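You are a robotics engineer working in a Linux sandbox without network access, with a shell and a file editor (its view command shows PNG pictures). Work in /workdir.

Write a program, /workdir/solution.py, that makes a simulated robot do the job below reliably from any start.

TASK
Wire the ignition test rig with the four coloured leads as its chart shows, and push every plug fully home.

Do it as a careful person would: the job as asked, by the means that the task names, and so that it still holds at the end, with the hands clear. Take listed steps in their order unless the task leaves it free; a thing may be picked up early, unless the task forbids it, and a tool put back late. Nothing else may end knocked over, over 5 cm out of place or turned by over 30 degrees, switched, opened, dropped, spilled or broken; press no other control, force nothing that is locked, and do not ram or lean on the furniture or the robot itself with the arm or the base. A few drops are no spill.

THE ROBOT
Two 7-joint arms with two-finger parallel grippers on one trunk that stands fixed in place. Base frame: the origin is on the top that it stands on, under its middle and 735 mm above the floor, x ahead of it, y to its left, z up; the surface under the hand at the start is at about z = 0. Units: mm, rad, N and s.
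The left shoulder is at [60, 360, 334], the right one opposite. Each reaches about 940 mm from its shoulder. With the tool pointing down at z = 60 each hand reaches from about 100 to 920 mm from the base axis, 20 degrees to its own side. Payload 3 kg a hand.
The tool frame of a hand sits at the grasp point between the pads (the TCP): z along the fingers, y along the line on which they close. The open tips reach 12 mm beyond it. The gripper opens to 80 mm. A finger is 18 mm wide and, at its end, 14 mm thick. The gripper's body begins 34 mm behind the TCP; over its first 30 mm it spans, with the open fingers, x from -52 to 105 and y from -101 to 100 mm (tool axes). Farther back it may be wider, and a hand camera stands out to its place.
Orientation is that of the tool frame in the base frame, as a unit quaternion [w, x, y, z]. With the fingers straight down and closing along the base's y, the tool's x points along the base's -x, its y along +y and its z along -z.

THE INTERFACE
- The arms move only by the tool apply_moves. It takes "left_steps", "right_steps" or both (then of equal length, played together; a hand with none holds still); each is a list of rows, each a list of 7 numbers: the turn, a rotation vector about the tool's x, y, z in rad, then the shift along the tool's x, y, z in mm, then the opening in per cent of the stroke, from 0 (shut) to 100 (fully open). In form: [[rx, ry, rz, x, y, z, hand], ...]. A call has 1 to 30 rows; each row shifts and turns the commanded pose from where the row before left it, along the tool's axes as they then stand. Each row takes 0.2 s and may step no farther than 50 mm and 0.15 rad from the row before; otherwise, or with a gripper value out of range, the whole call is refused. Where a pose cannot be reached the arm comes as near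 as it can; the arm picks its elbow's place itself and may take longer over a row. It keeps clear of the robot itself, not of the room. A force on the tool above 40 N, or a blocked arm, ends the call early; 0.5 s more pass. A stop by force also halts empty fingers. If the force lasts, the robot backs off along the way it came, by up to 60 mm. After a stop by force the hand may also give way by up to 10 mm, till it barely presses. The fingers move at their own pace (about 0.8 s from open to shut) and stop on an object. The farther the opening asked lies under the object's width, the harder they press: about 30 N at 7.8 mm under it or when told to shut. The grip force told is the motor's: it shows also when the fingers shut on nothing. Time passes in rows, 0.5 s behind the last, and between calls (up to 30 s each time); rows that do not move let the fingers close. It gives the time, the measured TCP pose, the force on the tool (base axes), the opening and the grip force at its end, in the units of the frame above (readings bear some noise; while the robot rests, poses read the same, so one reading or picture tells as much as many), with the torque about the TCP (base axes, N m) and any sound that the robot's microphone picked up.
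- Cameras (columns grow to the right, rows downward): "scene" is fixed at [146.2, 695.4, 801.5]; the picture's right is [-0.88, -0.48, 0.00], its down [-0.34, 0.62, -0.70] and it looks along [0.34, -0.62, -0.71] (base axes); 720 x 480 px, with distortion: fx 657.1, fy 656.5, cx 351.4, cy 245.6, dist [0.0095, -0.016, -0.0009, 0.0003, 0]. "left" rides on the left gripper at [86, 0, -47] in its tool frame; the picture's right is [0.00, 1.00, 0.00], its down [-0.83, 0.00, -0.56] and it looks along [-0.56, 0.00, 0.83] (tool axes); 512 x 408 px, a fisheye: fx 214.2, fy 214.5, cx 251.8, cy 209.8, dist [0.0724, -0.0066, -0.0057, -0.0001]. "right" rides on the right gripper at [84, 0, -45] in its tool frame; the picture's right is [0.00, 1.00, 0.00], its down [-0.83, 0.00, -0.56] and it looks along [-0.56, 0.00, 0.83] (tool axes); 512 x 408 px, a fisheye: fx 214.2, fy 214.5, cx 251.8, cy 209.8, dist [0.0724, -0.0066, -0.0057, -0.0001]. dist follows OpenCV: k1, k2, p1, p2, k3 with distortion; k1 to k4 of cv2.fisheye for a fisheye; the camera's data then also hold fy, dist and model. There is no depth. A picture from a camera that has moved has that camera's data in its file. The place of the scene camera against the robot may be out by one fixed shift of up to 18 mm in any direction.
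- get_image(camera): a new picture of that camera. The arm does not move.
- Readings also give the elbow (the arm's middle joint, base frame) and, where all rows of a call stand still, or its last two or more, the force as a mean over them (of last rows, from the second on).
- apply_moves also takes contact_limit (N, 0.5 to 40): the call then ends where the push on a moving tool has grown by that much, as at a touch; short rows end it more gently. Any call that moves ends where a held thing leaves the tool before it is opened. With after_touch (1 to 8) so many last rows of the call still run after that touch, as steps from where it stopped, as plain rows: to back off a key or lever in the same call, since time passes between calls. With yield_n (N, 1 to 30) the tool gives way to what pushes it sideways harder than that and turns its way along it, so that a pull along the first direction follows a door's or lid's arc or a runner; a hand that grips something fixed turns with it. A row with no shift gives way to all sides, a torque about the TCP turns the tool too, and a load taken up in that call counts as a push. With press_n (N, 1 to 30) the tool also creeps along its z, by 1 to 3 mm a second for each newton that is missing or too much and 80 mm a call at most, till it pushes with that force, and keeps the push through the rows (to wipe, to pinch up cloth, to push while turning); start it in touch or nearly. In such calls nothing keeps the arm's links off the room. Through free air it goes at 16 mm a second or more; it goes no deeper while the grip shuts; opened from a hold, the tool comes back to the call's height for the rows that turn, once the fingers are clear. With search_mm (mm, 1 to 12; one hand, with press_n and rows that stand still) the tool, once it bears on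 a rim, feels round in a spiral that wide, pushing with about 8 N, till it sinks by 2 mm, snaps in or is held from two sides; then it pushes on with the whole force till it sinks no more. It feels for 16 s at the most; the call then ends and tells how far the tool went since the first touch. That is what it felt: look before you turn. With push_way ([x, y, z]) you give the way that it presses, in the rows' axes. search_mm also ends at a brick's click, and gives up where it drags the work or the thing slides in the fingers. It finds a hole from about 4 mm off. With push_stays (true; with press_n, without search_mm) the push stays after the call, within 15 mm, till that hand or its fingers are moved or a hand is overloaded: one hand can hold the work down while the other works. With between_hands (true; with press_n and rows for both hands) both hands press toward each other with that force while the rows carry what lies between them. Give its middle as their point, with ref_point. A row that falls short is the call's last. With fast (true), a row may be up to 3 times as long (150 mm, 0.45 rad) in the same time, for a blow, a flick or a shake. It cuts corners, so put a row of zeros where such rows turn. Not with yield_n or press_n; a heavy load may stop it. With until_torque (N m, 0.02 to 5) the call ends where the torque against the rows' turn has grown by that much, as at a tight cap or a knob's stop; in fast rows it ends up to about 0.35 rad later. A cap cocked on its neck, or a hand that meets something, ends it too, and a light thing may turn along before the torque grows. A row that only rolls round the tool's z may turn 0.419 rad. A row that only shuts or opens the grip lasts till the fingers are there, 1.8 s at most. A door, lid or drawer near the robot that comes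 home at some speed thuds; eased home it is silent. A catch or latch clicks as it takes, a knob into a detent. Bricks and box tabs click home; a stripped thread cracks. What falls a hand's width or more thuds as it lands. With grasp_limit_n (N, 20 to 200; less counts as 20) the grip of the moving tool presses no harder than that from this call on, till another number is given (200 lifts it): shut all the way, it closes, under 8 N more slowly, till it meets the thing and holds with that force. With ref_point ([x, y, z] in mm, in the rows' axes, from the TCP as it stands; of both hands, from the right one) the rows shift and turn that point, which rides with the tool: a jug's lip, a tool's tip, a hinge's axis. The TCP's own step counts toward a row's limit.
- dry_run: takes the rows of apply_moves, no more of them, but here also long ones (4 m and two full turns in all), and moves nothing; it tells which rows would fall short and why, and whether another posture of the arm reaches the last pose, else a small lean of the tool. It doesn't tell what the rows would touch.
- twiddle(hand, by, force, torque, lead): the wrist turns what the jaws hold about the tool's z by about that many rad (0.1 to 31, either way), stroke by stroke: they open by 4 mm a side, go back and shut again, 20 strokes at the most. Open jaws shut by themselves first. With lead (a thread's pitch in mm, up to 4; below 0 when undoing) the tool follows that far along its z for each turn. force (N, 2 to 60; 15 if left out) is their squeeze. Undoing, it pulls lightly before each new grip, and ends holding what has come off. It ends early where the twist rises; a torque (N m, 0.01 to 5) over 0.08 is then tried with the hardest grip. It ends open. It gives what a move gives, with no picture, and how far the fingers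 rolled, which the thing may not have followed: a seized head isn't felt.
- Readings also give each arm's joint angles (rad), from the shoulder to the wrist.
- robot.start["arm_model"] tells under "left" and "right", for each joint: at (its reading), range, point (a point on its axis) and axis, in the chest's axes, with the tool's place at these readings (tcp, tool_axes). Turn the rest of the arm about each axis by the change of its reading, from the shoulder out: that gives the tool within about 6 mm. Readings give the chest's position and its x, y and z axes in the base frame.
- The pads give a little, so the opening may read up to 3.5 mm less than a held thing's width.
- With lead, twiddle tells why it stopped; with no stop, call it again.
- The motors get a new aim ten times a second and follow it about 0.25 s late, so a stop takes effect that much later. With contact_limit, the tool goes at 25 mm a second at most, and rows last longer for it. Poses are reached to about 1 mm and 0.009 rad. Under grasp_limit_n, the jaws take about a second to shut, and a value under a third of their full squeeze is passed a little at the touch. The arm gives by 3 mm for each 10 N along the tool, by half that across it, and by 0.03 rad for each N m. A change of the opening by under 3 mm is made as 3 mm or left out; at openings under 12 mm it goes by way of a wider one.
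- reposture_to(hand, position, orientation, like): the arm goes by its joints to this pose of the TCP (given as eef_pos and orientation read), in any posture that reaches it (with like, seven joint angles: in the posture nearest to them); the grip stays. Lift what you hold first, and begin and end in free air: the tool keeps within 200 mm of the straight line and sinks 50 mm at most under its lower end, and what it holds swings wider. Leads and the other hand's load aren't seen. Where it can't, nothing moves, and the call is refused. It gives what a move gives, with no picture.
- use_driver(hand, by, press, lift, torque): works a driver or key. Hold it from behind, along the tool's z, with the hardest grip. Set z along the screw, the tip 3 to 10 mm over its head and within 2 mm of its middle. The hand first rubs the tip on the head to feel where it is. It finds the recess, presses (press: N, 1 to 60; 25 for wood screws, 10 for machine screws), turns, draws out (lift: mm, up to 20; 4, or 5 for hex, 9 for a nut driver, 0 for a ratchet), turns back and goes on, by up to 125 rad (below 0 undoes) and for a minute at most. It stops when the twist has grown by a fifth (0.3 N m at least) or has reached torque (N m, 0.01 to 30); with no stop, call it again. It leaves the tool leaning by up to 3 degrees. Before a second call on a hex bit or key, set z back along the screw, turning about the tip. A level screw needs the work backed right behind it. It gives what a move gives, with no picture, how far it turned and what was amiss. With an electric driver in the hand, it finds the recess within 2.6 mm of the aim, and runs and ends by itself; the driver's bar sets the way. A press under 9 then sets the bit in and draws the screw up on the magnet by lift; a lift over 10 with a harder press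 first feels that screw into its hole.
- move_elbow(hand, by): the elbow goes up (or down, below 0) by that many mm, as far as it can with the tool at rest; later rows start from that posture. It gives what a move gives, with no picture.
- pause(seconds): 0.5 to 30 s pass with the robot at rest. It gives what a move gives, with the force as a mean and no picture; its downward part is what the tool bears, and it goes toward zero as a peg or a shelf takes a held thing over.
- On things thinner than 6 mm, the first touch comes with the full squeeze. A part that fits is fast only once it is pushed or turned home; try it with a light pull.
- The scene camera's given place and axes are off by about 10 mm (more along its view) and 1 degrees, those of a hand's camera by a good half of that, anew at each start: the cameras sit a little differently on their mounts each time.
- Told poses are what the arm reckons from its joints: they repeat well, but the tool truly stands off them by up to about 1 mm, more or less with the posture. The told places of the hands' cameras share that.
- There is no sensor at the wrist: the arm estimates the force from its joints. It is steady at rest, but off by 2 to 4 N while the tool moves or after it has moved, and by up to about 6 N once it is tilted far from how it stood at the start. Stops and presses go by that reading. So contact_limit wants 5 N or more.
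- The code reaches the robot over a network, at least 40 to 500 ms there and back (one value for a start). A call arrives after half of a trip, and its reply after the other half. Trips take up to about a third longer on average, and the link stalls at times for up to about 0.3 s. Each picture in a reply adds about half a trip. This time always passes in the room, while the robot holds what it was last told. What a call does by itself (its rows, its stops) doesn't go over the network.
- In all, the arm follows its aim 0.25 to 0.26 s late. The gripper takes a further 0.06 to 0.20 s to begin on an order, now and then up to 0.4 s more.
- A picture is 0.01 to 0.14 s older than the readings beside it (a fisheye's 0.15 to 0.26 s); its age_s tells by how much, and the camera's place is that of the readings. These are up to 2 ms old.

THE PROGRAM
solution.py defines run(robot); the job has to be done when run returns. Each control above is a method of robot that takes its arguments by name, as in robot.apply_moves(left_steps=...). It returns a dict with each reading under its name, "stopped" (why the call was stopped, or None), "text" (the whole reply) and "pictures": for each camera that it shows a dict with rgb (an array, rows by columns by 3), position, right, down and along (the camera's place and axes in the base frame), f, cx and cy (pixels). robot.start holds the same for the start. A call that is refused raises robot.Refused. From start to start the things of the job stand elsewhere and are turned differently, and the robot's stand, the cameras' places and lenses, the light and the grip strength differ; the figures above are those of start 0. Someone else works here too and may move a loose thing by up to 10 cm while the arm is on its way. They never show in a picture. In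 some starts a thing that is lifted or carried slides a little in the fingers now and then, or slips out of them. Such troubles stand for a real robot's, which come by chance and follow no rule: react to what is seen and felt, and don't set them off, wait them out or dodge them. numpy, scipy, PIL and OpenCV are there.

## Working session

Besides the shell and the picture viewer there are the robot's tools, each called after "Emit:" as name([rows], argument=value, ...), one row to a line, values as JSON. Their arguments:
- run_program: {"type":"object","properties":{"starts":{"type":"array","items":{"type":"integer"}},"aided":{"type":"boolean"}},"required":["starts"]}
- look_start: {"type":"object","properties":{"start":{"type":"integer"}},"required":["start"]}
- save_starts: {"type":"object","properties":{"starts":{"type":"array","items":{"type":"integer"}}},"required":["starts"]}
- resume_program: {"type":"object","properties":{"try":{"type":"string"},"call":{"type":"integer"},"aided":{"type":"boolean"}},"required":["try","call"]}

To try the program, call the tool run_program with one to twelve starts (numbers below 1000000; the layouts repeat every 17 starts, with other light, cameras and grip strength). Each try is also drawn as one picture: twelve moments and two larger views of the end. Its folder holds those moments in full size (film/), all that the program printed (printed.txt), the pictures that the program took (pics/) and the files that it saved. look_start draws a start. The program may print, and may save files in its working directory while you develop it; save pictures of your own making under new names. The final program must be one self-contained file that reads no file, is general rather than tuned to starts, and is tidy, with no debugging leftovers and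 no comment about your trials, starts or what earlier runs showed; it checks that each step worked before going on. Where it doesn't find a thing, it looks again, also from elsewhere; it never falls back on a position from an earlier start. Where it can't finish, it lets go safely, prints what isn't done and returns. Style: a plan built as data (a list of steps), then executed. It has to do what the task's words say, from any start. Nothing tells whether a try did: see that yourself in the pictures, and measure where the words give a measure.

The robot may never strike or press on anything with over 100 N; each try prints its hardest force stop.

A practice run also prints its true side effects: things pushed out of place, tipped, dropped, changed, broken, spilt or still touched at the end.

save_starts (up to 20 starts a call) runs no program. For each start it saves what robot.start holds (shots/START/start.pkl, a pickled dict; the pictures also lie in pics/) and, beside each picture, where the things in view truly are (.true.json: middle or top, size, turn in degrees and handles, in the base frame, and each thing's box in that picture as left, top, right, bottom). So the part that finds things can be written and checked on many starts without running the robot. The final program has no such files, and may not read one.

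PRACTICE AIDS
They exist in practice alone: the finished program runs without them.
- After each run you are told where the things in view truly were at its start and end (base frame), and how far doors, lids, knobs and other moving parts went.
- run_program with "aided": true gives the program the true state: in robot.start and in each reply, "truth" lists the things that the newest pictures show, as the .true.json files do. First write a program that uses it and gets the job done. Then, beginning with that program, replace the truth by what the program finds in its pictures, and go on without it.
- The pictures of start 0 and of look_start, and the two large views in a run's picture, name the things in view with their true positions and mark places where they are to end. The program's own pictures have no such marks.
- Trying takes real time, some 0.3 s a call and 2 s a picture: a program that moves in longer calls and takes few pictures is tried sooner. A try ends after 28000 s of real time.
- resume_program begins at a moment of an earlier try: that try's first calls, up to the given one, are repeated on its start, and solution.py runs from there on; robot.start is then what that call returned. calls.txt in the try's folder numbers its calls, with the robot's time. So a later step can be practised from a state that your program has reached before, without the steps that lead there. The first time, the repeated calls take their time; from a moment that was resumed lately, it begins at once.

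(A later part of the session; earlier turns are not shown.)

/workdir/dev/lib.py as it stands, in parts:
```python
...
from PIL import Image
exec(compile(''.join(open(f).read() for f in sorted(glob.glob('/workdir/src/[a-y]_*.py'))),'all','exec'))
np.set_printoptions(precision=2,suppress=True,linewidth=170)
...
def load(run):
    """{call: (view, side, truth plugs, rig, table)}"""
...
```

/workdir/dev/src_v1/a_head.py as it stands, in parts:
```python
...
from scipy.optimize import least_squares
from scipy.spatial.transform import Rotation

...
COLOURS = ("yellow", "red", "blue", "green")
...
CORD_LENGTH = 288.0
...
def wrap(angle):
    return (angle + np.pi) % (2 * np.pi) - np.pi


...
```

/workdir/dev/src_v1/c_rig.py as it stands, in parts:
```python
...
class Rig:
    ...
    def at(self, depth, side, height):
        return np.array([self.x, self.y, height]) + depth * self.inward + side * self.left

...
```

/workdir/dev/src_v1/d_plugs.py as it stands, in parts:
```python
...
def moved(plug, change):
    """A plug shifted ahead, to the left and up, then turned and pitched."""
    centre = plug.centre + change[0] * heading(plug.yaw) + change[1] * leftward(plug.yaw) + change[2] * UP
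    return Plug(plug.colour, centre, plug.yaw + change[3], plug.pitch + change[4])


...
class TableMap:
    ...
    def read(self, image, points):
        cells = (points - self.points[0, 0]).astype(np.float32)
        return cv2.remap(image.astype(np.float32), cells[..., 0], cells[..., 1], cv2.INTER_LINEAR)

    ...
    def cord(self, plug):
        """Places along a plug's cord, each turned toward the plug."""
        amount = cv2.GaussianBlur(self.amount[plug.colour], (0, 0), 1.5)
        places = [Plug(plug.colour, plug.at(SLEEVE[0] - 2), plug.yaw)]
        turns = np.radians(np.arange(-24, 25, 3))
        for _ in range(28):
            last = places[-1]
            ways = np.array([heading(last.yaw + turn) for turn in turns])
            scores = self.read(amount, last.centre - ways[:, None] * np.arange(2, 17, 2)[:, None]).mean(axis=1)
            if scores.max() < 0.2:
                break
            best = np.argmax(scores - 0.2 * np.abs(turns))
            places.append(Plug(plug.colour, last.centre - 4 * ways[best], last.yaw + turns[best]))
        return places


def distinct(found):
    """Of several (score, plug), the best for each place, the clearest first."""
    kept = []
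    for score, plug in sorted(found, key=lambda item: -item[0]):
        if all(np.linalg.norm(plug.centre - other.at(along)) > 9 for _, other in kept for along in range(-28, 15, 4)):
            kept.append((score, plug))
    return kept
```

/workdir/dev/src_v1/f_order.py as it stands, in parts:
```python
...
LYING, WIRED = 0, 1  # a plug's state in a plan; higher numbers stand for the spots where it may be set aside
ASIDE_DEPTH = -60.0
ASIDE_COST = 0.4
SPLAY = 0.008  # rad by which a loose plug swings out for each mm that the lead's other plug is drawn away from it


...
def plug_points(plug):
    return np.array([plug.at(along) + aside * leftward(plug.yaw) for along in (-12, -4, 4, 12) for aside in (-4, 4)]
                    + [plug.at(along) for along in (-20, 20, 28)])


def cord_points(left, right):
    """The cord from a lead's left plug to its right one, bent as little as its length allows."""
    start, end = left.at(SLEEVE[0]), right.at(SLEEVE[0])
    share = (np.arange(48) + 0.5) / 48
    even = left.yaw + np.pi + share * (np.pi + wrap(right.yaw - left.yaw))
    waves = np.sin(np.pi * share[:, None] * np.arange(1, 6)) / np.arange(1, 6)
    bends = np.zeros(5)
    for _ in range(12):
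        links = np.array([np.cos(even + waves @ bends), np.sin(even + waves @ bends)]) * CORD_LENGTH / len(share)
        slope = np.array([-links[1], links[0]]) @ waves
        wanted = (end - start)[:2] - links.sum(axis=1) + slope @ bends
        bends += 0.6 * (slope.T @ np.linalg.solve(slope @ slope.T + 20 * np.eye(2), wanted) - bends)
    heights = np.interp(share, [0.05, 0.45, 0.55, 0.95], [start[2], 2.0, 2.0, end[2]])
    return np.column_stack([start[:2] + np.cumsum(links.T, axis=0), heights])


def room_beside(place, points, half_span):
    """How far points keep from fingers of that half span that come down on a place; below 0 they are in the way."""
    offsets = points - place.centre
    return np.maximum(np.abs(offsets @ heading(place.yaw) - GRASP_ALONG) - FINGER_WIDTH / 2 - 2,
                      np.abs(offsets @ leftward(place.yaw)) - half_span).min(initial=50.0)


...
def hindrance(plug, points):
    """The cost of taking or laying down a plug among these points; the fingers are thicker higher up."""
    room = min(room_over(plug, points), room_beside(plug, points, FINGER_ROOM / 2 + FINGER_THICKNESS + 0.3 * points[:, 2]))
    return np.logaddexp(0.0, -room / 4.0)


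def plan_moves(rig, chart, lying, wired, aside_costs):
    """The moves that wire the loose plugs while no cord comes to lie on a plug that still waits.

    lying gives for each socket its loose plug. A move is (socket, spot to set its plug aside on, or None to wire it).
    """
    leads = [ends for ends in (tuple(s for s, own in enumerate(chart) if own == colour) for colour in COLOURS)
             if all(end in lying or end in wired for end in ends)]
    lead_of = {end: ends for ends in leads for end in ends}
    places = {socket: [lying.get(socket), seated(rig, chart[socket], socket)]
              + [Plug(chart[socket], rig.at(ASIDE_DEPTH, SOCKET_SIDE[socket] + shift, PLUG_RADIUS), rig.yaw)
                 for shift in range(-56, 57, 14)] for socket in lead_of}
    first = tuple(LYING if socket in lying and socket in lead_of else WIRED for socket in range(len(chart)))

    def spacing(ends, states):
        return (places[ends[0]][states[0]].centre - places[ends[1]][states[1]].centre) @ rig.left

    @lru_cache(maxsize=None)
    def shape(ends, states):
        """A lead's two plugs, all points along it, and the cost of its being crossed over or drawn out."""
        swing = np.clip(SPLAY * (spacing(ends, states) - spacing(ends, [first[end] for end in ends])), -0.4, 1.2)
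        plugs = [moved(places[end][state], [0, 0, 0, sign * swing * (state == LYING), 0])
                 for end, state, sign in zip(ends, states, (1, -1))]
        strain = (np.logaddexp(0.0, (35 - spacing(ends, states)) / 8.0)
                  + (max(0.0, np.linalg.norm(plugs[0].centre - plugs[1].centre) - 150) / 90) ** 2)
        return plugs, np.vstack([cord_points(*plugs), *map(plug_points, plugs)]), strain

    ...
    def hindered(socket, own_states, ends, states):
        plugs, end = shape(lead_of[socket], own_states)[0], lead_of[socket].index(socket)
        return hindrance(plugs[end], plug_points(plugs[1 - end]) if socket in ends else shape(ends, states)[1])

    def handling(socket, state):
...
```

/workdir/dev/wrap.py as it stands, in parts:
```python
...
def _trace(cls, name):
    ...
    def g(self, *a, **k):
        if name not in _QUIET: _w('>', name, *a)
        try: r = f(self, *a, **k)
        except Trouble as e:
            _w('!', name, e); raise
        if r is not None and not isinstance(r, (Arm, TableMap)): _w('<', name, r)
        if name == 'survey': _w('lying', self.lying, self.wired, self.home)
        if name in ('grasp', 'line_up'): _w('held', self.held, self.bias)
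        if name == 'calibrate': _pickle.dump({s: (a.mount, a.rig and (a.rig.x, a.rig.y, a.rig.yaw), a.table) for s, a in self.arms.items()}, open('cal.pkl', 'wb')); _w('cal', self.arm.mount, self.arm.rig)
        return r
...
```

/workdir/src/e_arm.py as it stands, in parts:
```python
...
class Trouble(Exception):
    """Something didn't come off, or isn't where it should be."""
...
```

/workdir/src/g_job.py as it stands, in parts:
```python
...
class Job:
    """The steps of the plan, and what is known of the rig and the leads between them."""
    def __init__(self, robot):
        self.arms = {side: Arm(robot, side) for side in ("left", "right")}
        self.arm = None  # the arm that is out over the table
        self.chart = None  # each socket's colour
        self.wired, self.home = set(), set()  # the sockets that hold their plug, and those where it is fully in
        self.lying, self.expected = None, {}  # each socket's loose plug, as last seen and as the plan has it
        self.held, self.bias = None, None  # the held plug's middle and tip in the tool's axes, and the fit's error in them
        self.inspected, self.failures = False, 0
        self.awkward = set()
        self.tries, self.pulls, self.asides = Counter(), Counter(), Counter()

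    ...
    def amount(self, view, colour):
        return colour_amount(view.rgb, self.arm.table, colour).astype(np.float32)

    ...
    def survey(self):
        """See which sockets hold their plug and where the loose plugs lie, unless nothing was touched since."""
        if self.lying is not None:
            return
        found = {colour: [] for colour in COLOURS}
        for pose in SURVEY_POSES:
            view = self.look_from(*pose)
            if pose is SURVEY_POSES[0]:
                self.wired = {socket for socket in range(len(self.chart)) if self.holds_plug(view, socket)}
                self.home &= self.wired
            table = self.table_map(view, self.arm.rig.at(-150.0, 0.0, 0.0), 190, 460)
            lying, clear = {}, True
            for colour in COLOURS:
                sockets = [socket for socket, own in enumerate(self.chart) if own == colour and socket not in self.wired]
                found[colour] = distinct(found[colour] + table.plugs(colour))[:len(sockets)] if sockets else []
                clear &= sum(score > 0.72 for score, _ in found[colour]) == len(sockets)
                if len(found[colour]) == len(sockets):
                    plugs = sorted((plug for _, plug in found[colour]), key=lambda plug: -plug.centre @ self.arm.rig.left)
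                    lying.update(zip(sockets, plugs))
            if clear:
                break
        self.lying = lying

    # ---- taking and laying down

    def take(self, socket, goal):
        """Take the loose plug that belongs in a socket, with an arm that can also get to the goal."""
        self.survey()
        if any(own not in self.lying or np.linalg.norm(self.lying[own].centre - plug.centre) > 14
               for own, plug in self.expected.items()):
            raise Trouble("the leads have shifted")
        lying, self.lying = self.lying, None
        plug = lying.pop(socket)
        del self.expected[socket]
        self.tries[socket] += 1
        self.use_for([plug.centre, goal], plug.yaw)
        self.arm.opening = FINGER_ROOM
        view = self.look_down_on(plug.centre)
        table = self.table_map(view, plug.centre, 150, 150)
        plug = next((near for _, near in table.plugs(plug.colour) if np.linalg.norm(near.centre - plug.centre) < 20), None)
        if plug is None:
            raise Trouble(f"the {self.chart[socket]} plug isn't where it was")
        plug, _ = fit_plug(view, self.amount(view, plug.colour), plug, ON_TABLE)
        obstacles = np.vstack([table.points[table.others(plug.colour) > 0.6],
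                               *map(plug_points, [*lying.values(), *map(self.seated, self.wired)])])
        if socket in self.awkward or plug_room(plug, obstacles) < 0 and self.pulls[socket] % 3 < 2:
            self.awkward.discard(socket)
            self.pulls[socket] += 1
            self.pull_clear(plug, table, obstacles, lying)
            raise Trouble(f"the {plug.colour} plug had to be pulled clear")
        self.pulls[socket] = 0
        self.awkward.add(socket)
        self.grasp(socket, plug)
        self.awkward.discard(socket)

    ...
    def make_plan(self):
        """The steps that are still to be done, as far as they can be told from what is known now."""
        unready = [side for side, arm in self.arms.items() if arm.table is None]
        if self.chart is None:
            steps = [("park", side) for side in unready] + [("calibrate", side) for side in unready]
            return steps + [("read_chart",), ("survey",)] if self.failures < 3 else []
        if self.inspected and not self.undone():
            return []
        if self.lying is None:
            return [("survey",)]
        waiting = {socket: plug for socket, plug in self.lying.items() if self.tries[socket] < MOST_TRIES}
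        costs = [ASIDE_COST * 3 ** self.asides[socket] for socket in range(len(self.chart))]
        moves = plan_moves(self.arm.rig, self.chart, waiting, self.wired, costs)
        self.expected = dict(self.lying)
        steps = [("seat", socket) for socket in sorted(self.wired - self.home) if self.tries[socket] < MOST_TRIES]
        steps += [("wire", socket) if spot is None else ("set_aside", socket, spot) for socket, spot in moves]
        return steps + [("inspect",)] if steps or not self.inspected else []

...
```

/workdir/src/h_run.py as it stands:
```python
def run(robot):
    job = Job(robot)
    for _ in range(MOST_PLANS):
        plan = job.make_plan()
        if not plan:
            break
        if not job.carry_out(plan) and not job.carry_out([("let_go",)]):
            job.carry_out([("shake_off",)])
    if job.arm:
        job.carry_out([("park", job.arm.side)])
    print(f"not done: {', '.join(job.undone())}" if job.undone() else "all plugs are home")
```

View /workdir/pics/m.png

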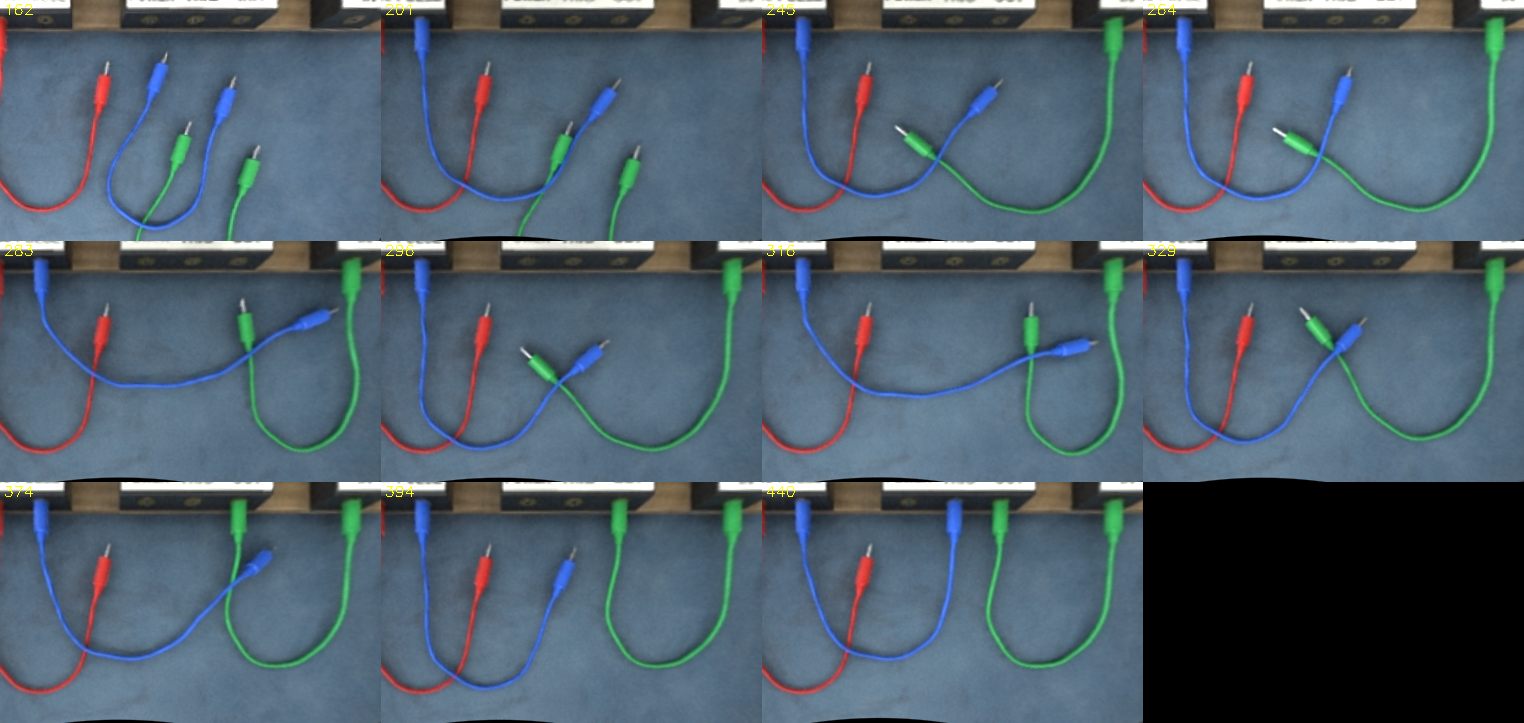

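```bash
cd /workdir && cat > dev/swing.py <<'E'
import sys,glob,re,numpy as np
np.set_printoptions(precision=2,suppress=True,linewidth=170)
chart='yyrbrbgg'; mate={0:1,1:0,2:4,4:2,3:5,5:3,6:7,7:6}
R=[]
for f in sorted(sum((glob.glob(f'/workdir/runs/{p}_start*/log.txt') for p in sys.argv[1:]),[])):
    truth=None; before=None; cur=None; moved=None
    for l in open(f):
        if '   picture' in l:
            now={}
            for c,x,y,z,a in re.findall(r'([yrbg])\[(-?\d+),(-?\d+),(-?\d+)\](-?\d+)/',l): now.setdefault(c,[]).append(np.array([x,y,z,a],float))
            truth=now
        m=re.search(r'> (wire|set_aside) (\d)',l)
        if m: cur=int(m[2])
        if '> carry' in l: moved=cur
        if '] lying' in l:
            if before and moved is not None:
                c=chart[moved]; e=int(mate[moved]<moved)
                if len(before.get(c,[]))==2 and len(truth.get(c,[]))==2 and before[c][1-e][2]<12:
                    s=np.array([1,1,1,1]) if e==1 else np.array([1,-1,1,-1])  # mirror: the mover is the right plug
                    R.append((f.split('/')[3],moved,(truth[c][e]-before[c][e])*s,(truth[c][1-e]-before[c][1-e])*s,(before[c][1-e]-before[c][e])*s,before[c][1-e][3]*s[3]))
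            before=truth; moved=None
seen=set()
for n,k,a,b,sp,y0 in sorted(R,key=lambda r:r[2][1]):
    key=(int(n.split('start')[1])%17,k)
    if key not in seen and (np.abs(b[:2]).max()>5 or abs(b[3])>12): print(key,'mover',a[[0,1,3]].astype(int),'mate',b[[0,1,3]].astype(int),'yaw0',y0)
    seen.add(key)
X=np.array([r[2][[0,1,3]] for r in R]); Y=np.array([r[3][[0,1,3]] for r in R]); print(len(R)); 
E
python3 dev/swing.py 009 010 011 013
```

```text
(2, 3) mover [ -10 -140  -28] mate [ 0 -4 29] yaw0 8.0
(14, 4) mover [  58 -116   16] mate [ 0 -4 57] yaw0 -16.0
(11, 3) mover [  33 -111  -20] mate [ 0 -3 16] yaw0 20.0
(6, 3) mover [  83 -109   30] mate [ 2 -8 67] yaw0 -29.0
(7, 3) mover [  66 -104  -20] mate [ 1 -1 32] yaw0 20.0
(4, 3) mover [  89 -103   16] mate [ 5 -3 62] yaw0 -17.0
(12, 3) mover [ 60 -98  10] mate [ 0 -3 51] yaw0 -14.0
(8, 3) mover [ 92 -97  24] mate [24 12 48] yaw0 -24.0
(0, 3) mover [ 81 -96 -34] mate [ 2 -1 22] yaw0 32.0
(1, 3) mover [ 87 -96  11] mate [ 2 -3 55] yaw0 -11.0
(10, 3) mover [ 37 -95  -4] mate [ 2 -2 29] yaw0 3.0
(5, 3) mover [ 55 -90  -6] mate [ 0 -2 33] yaw0 6.0
(3, 6) mover [ 69 -89  13] mate [ 1 -3 49] yaw0 -12.0
(2, 4) mover [ 85 -86  31] mate [ 4 -5 60] yaw0 -30.0
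(13, 3) mover [ 51 -83  -2] mate [ 0 -2 33] yaw0 2.0
(11, 7) mover [128 -81  21] mate [ 4 25 61] yaw0 -22.0
(7, 6) mover [ 65 -80   9] mate [ 1 -2 43] yaw0 -10.0
(9, 4) mover [ 93 -77   1] mate [ 4 -2 45] yaw0 -1.0
(3, 3) mover [ 30 -75  -3] mate [ 0 -2 24] yaw0 3.0
(15, 6) mover [109 -68  38] mate [ 3 -1 65] yaw0 -39.0
(14, 1) mover [ 81 -63  33] mate [ 3 -3 52] yaw0 -33.0
(6, 6) mover [ 70 -62  14] mate [ 2 -1 41] yaw0 -14.0
(11, 4) mover [ -1 -56   2] mate [ 1 -3 20] yaw0 -6.0
(14, 6) mover [ 43 -54  -2] mate [ 0 -1 21] yaw0 1.0
(4, 6) mover [ 84 -52 -15] mate [ 2  1 28] yaw0 13.0
(1, 6) mover [ 51 -50  -1] mate [ 1 -1 21] yaw0 1.0
(16, 6) mover [ 36 -49   4] mate [ 1 -1 20] yaw0 -4.0
(8, 6) mover [ 42 -47 -67] mate [ -5 -13   2] yaw0 56.0
(5, 6) mover [ 47 -46  -9] mate [ 2  0 15] yaw0 9.0
(10, 1) mover [ 82 -45  20] mate [ 2  0 42] yaw0 -21.0
(10, 4) mover [ 54 -44  22] mate [ 2 -1 36] yaw0 -23.0
(0, 6) mover [ 92 -43 -17] mate [ 2  3 28] yaw0 17.0
(11, 1) mover [ 92 -42   3] mate [ 2  2 37] yaw0 -4.0
(9, 1) mover [ 49 -41   8] mate [ 1 -1 24] yaw0 -8.0
(12, 6) mover [ 69 -39 -13] mate [ 3  2 18] yaw0 12.0
(8, 1) mover [ 85 -38  36] mate [ 2  0 46] yaw0 -36.0
(2, 1) mover [100 -34  31] mate [ 4  1 48] yaw0 -31.0
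(14, 5) mover [ 62 -29  19] mate [ 1  0 28] yaw0 -19.0
(5, 0) mover [ 97 -21  -8] mate [ 6  6 30] yaw0 8.0
(13, 0) mover [ 96 -21   5] mate [ 5  5 34] yaw0 -4.0
(6, 0) mover [ 57 -17   3] mate [ 3  1 14] yaw0 -2.0
(1, 0) mover [ 67 -10  13] mate [ 2  2 18] yaw0 -13.0
(13, 7) mover [ 89 -10 -10] mate [ 5  7 22] yaw0 11.0
(5, 2) mover [77 -7 18] mate [ 5  2 21] yaw0 -10.0
(12, 2) mover [71 -4 25] mate [ 3  0 20] yaw0 -24.0
(6, 2) mover [ 73  -2 -12] mate [ 4  6 12] yaw0 13.0
(0, 2) mover [91 -1 -4] mate [12  8 10] yaw0 -1.0
(7, 0) mover [83  0 -8] mate [ 6  7 17] yaw0 9.0
(4, 2) mover [79  3 -2] mate [ 6  6 16] yaw0 2.0
(16, 2) mover [87 17  6] mate [10  8 16] yaw0 -5.0
90
```

```bash
cd /workdir && cat > dev/ed.py <<'E'
def sub(p,a,b):
    p='/workdir/src/'+p if '/' not in p else p
    s=open(p).read(); assert s.count(a)==1,(p,a,s.count(a)); open(p,'w').write(s.replace(a,b))
g='g_job.py'; e='e_arm.py'; f='f_order.py'; d='d_plugs.py'; c='c_rig.py'; a='a_head.py'; h='h_run.py'; b='b_view.py'
E
python3 - <<'E'
exec(open('/workdir/dev/ed.py').read())
sub(f,"""ASIDE_COST = 0.4
SPLAY = 0.008  # rad by which a loose plug swings out for each mm that the lead's other plug is drawn away from it
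""","""ASIDE_COST, DRAG_COST = 0.4, 1.5
# How far a loose plug swings out as its lead's other plug goes a mm ahead, goes a mm away and turns a rad toward it.
SWING = np.array([0.0035, 0.0047, 0.6])
""")
sub(f,'''def plan_moves(rig, chart, lying, wired, aside_costs):
    """The moves that wire the loose plugs while no cord comes to lie on a plug that still waits.

    lying gives for each socket its loose plug. A move is (socket, spot to set its plug aside on, or None to wire it).
    """''','''def plan_moves(rig, chart, lying, covers, wired, aside_costs):
    """The moves that wire the loose plugs while no cord comes to lie on a plug that still waits.

    lying gives for each socket its loose plug, covers the colours of the cords that lie across that plug's cord.
    A move is (socket, spot to set its plug aside on, or None to wire it).
    """''')
sub(f,'''    def spacing(ends, states):
        return (places[ends[0]][states[0]].centre - places[ends[1]][states[1]].centre) @ rig.left

''','''    def swung(plug, side, mate, state):
        """A loose left (side 1) or right (side -1) plug, once its lead's other plug has got into a state."""
        before, after = places[mate][first[mate]], places[mate][state]
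        shift = after.centre - before.centre
        swing = SWING @ [shift @ rig.inward, -side * shift @ rig.left, side * wrap(after.yaw - before.yaw)]
        return moved(plug, [0, 0, 0, side * np.clip(swing, -0.4, 1.2), 0])

''')
sub(f,'''        swing = np.clip(SPLAY * (spacing(ends, states) - spacing(ends, [first[end] for end in ends])), -0.4, 1.2)
        plugs = [moved(places[end][state], [0, 0, 0, sign * swing * (state == LYING), 0])
                 for end, state, sign in zip(ends, states, (1, -1))]
        strain = (np.logaddexp(0.0, (35 - spacing(ends, states)) / 8.0)
                  + (max(0.0, np.linalg.norm(plugs[0].centre - plugs[1].centre) - 150) / 90) ** 2)
''','''        plugs = [swung(lying[end], side, *mate) if state == LYING else places[end][state]
                 for end, state, side, mate in zip(ends, states, (1, -1), zip(ends[::-1], states[::-1]))]
        span = plugs[0].centre - plugs[1].centre
        strain = np.logaddexp(0.0, (35 - span @ rig.left) / 8.0) + (max(0.0, np.linalg.norm(span) - 150) / 90) ** 2
''')
sub(f,'''        plugs, end = shape(lead_of[socket], own_states)[0], lead_of[socket].index(socket)
        return hindrance(plugs[end], plug_points(plugs[1 - end]) if socket in ends else shape(ends, states)[1])
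''','''        """What one lead adds to the cost of handling a plug: by being in the fingers' way, and by being dragged along."""
        (plugs, own, _), end = shape(lead_of[socket], own_states), lead_of[socket].index(socket)
        if socket in ends:
            return hindrance(plugs[end], plug_points(plugs[1 - end]))
        other = shape(ends, states)[1]
        on_top = own_states[end] == LYING and (chart[ends[0]] in covers[socket] or states != (first[ends[0]], first[ends[1]]))
        drags = on_top and any(state != WIRED and cdist(cord_end(own, end, 80), cord_end(other, index, 140)).min() < 8
                               for index, state in enumerate(states))
        return hindrance(plugs[end], other) + DRAG_COST * drags
''')
sub(f,"share = (np.arange(48) + 0.5) / 48","share = (np.arange(CORD_POINTS) + 0.5) / CORD_POINTS")
sub(f,"ASIDE_DEPTH = -60.0\n","CORD_POINTS = 48\nASIDE_DEPTH = -60.0\n")
sub(f,'''def room_beside(''','''def cord_end(points, end, length):
    """So much of a lead's cord, seen from above, from its left (0) or right (1) plug on."""
    return points[:CORD_POINTS, :2][::1 - 2 * end][:round(CORD_POINTS * length / CORD_LENGTH)]


def room_beside(''')
sub(a,"from scipy.spatial.transform","from scipy.spatial.distance import cdist\nfrom scipy.spatial.transform")
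sub(d,'''        return places

''','''        return places

    def covers(self, plug):
        """The colours of the cords that lie across the first stretch of a plug's own cord."""
        points = np.array([[place.at(along) for place in self.cord(plug)[:20] for along in range(4)]])
        amounts = {colour: self.read(amount, points) for colour, amount in self.amount.items()}
        return {colour for colour in COLOURS if (amounts[colour] > amounts[plug.colour] + 0.2).any()}

''')
sub(g,'''        """See which sockets hold their plug and where the loose plugs lie, unless nothing was touched since."""
        if self.lying is not None:
            return
''','''        """See which sockets hold their plug and where the loose plugs lie."""
''')
sub(g,'''        self.lying = lying

''','''        self.lying, self.covers = lying, {socket: table.covers(plug) for socket, plug in lying.items()}

''')
sub(g,'''        self.survey()
        if any(own not in self.lying or np.linalg.norm(self.lying[own].centre - plug.centre) > 14
               for own, plug in self.expected.items()):
            raise Trouble("the leads have shifted")
''','''        if self.lying is None:
            self.survey()
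            if (any(own not in self.lying or np.linalg.norm(self.lying[own].centre - plug.centre) > 14
                    for own, plug in self.expected.items())
                    or any(plug.colour in self.covers[socket] for plug in self.lying.values())):
                raise Trouble("the leads don't lie as planned")
''')
sub(g,"waiting, self.wired, costs","waiting, self.covers, self.wired, costs")
sub(g,"""        self.held, self.bias = None, None""","""        self.covers = {}  # the colours of the cords that lie across each loose plug's cord
        self.held, self.bias = None, None""")
sub('/workdir/dev/wrap.py',"self.lying, self.wired, self.home)","self.lying, self.wired, self.home, {k: v for k, v in self.covers.items() if v})")
E
dev/build.sh; cat dev/t7.py; cat > dev/t10.py <<'E'
exec(open('/workdir/dev/lib.py').read())
class A: pass
chart='yellow yellow red blue red blue green green'.split()
for run in sys.argv[1:]:
    run,_,sel=run.partition(':'); D=load(run)
    for n in sorted(D):
        v,side,tr,g,tab=D[n]
        if not (v.position[2]>260 and n>30) or sel and str(n) not in sel.split(','): continue
        j=Job.__new__(Job); j.arm=A(); j.arm.rig=g; j.arm.table=tab; j.chart=chart; j.home=set(); j.look_from=lambda *a: v
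        j.survey(); t=time.time()
        mv=plan_moves(g,chart,j.lying,j.covers,j.wired,[.4]*8)
        print(run,n,{k:v for k,v in j.covers.items() if v},' '.join(f'{s}' if p is None else f'{s}>{p.centre[1]:.0f}' for s,p in mv),f'{time.time()-t:.1f}s')
E
python3 dev/t10.py 013_start11 013_start19 010_start8
```

```text
1189 solution.py
exec(open('dev/lib.py').read())
RIG={0:(415,45),1:(415,45),2:(415,45),3:(415,-5),4:(415,45),5:(415,-5),6:(365,45),8:(415,45),10:(415,45),11:(415,-55),12:(415,-55),14:(365,-5),15:(415,45),7:(415,45),9:(415,45),13:(415,45),16:(415,45)}
for s in range(17):
    T={}
    for f in glob.glob(f'shots/{s}/pics/*.true.json'):
        for t in json.load(open(f))['things']:
            if 'plug' in t['name']: T[(t['name'],tuple(t['centre']))]=t
    g=Rig(*RIG[s],0)
    chart='yellow yellow red blue red blue green green'.split(); places={}
    for c in COLOURS:
        P=sorted([Plug(c,np.array(t['centre'])-3*heading(np.radians(t['yaw']+90)),np.radians(t['yaw']+90)) for t in T.values() if t['name'].startswith(c)],key=lambda p:-p.centre[1])
        places.update(zip([i for i in range(8) if chart[i]==c],P))
    pops=[]; hp=heapq.heappop
    class H: heappush=staticmethod(heapq.heappush); heappop=staticmethod(lambda q:(pops.append(r:=hp(q)),r)[1])
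    import heapq as real; heapq=H
    t=time.time(); M=plan_moves(g,chart,places,set(),[ASIDE_COST]*8); heapq=real
    print(s,' '.join(f"{k}"+('' if p is None else f"@{g.local(p.centre)[1]:.0f}") for k,p in M),f'cost {pops[-1][1]:.2f} pops {len(pops)} {time.time()-t:.1f}s')
013_start11 32 {6: {'blue'}} 4>-56 2 1 0 3 7 5>-98 6 5 4 3.4s
013_start11 51 {6: {'blue'}} 3 5>-98 2 1 7 0 6 5 4 1.3s
013_start11 88 {6: {'blue'}} 1 0 3 7 5>-98 6 5 4 0.7s
013_start11 123 {6: {'blue'}} 0 3 7 5>-98 6 5 4 0.4s
013_start11 162 {6: {'blue'}} 3 7 5>-98 6 5 4 0.2s
013_start11 201 {4: {'blue'}} 7 5>-98 6 5 4 0.1s
013_start11 245 {4: {'blue'}, 6: {'blue'}} 5 6 4 0.0s
013_start11 264 {4: {'blue'}, 6: {'blue'}} 5 6 4 0.0s
013_start11 283 {4: {'blue'}, 6: {'blue'}} 5 6 4 0.0s
013_start11 296 {6: {'blue'}} 5 6 4 0.0s
013_start11 316 {4: {'blue'}, 6: {'blue'}} 5 6 4 0.0s
013_start11 329 {6: {'blue'}} 6>-224 5 6 4 0.0s
013_start11 374 {4: {'blue'}} 5 4 0.0s
013_start11 394 {} 5 4 0.0s
013_start11 440 {4: {'blue'}} 4 0.0s
013_start19 32 {} 4 2 1 0 3>56 5 6 7 3 1.7s
013_start19 73 {} 2 1 0 3>56 5 6 7 3 0.7s
013_start19 112 {} 1 0 3>56 5 6 7 3 0.4s
013_start19 153 {} 0 3>56 5 6 7 3 0.2s
013_start19 192 {} 3>56 5 6 7 3 0.1s
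013_start19 211 {} 5 6 7 3 0.1s
013_start19 258 {} 6 7 3 0.0s
013_start19 303 {} 7 3 0.0s
013_start19 342 {} 3 0.0s
010_start8 32 {6: {'blue'}} 2 1 0 4>44 3 4 5 6 7 0.7s
010_start8 70 {6: {'blue'}} 1 0 4>44 3 4 5 6 7 0.4s
010_start8 107 {6: {'blue'}} 0 4>44 3 4 5 6 7 0.3s
010_start8 145 {6: {'blue'}} 4>44 3 4 5 6 7 0.2s
010_start8 164 {6: {'blue'}} 3 5 6 7 4 0.1s
010_start8 202 {4: {'blue'}} 4 7 5 6 0.0s
010_start8 247 {} 7 5 6 0.0s
010_start8 292 {} 6 7 0.0s
010_start8 340 {} 7 0.0s
```

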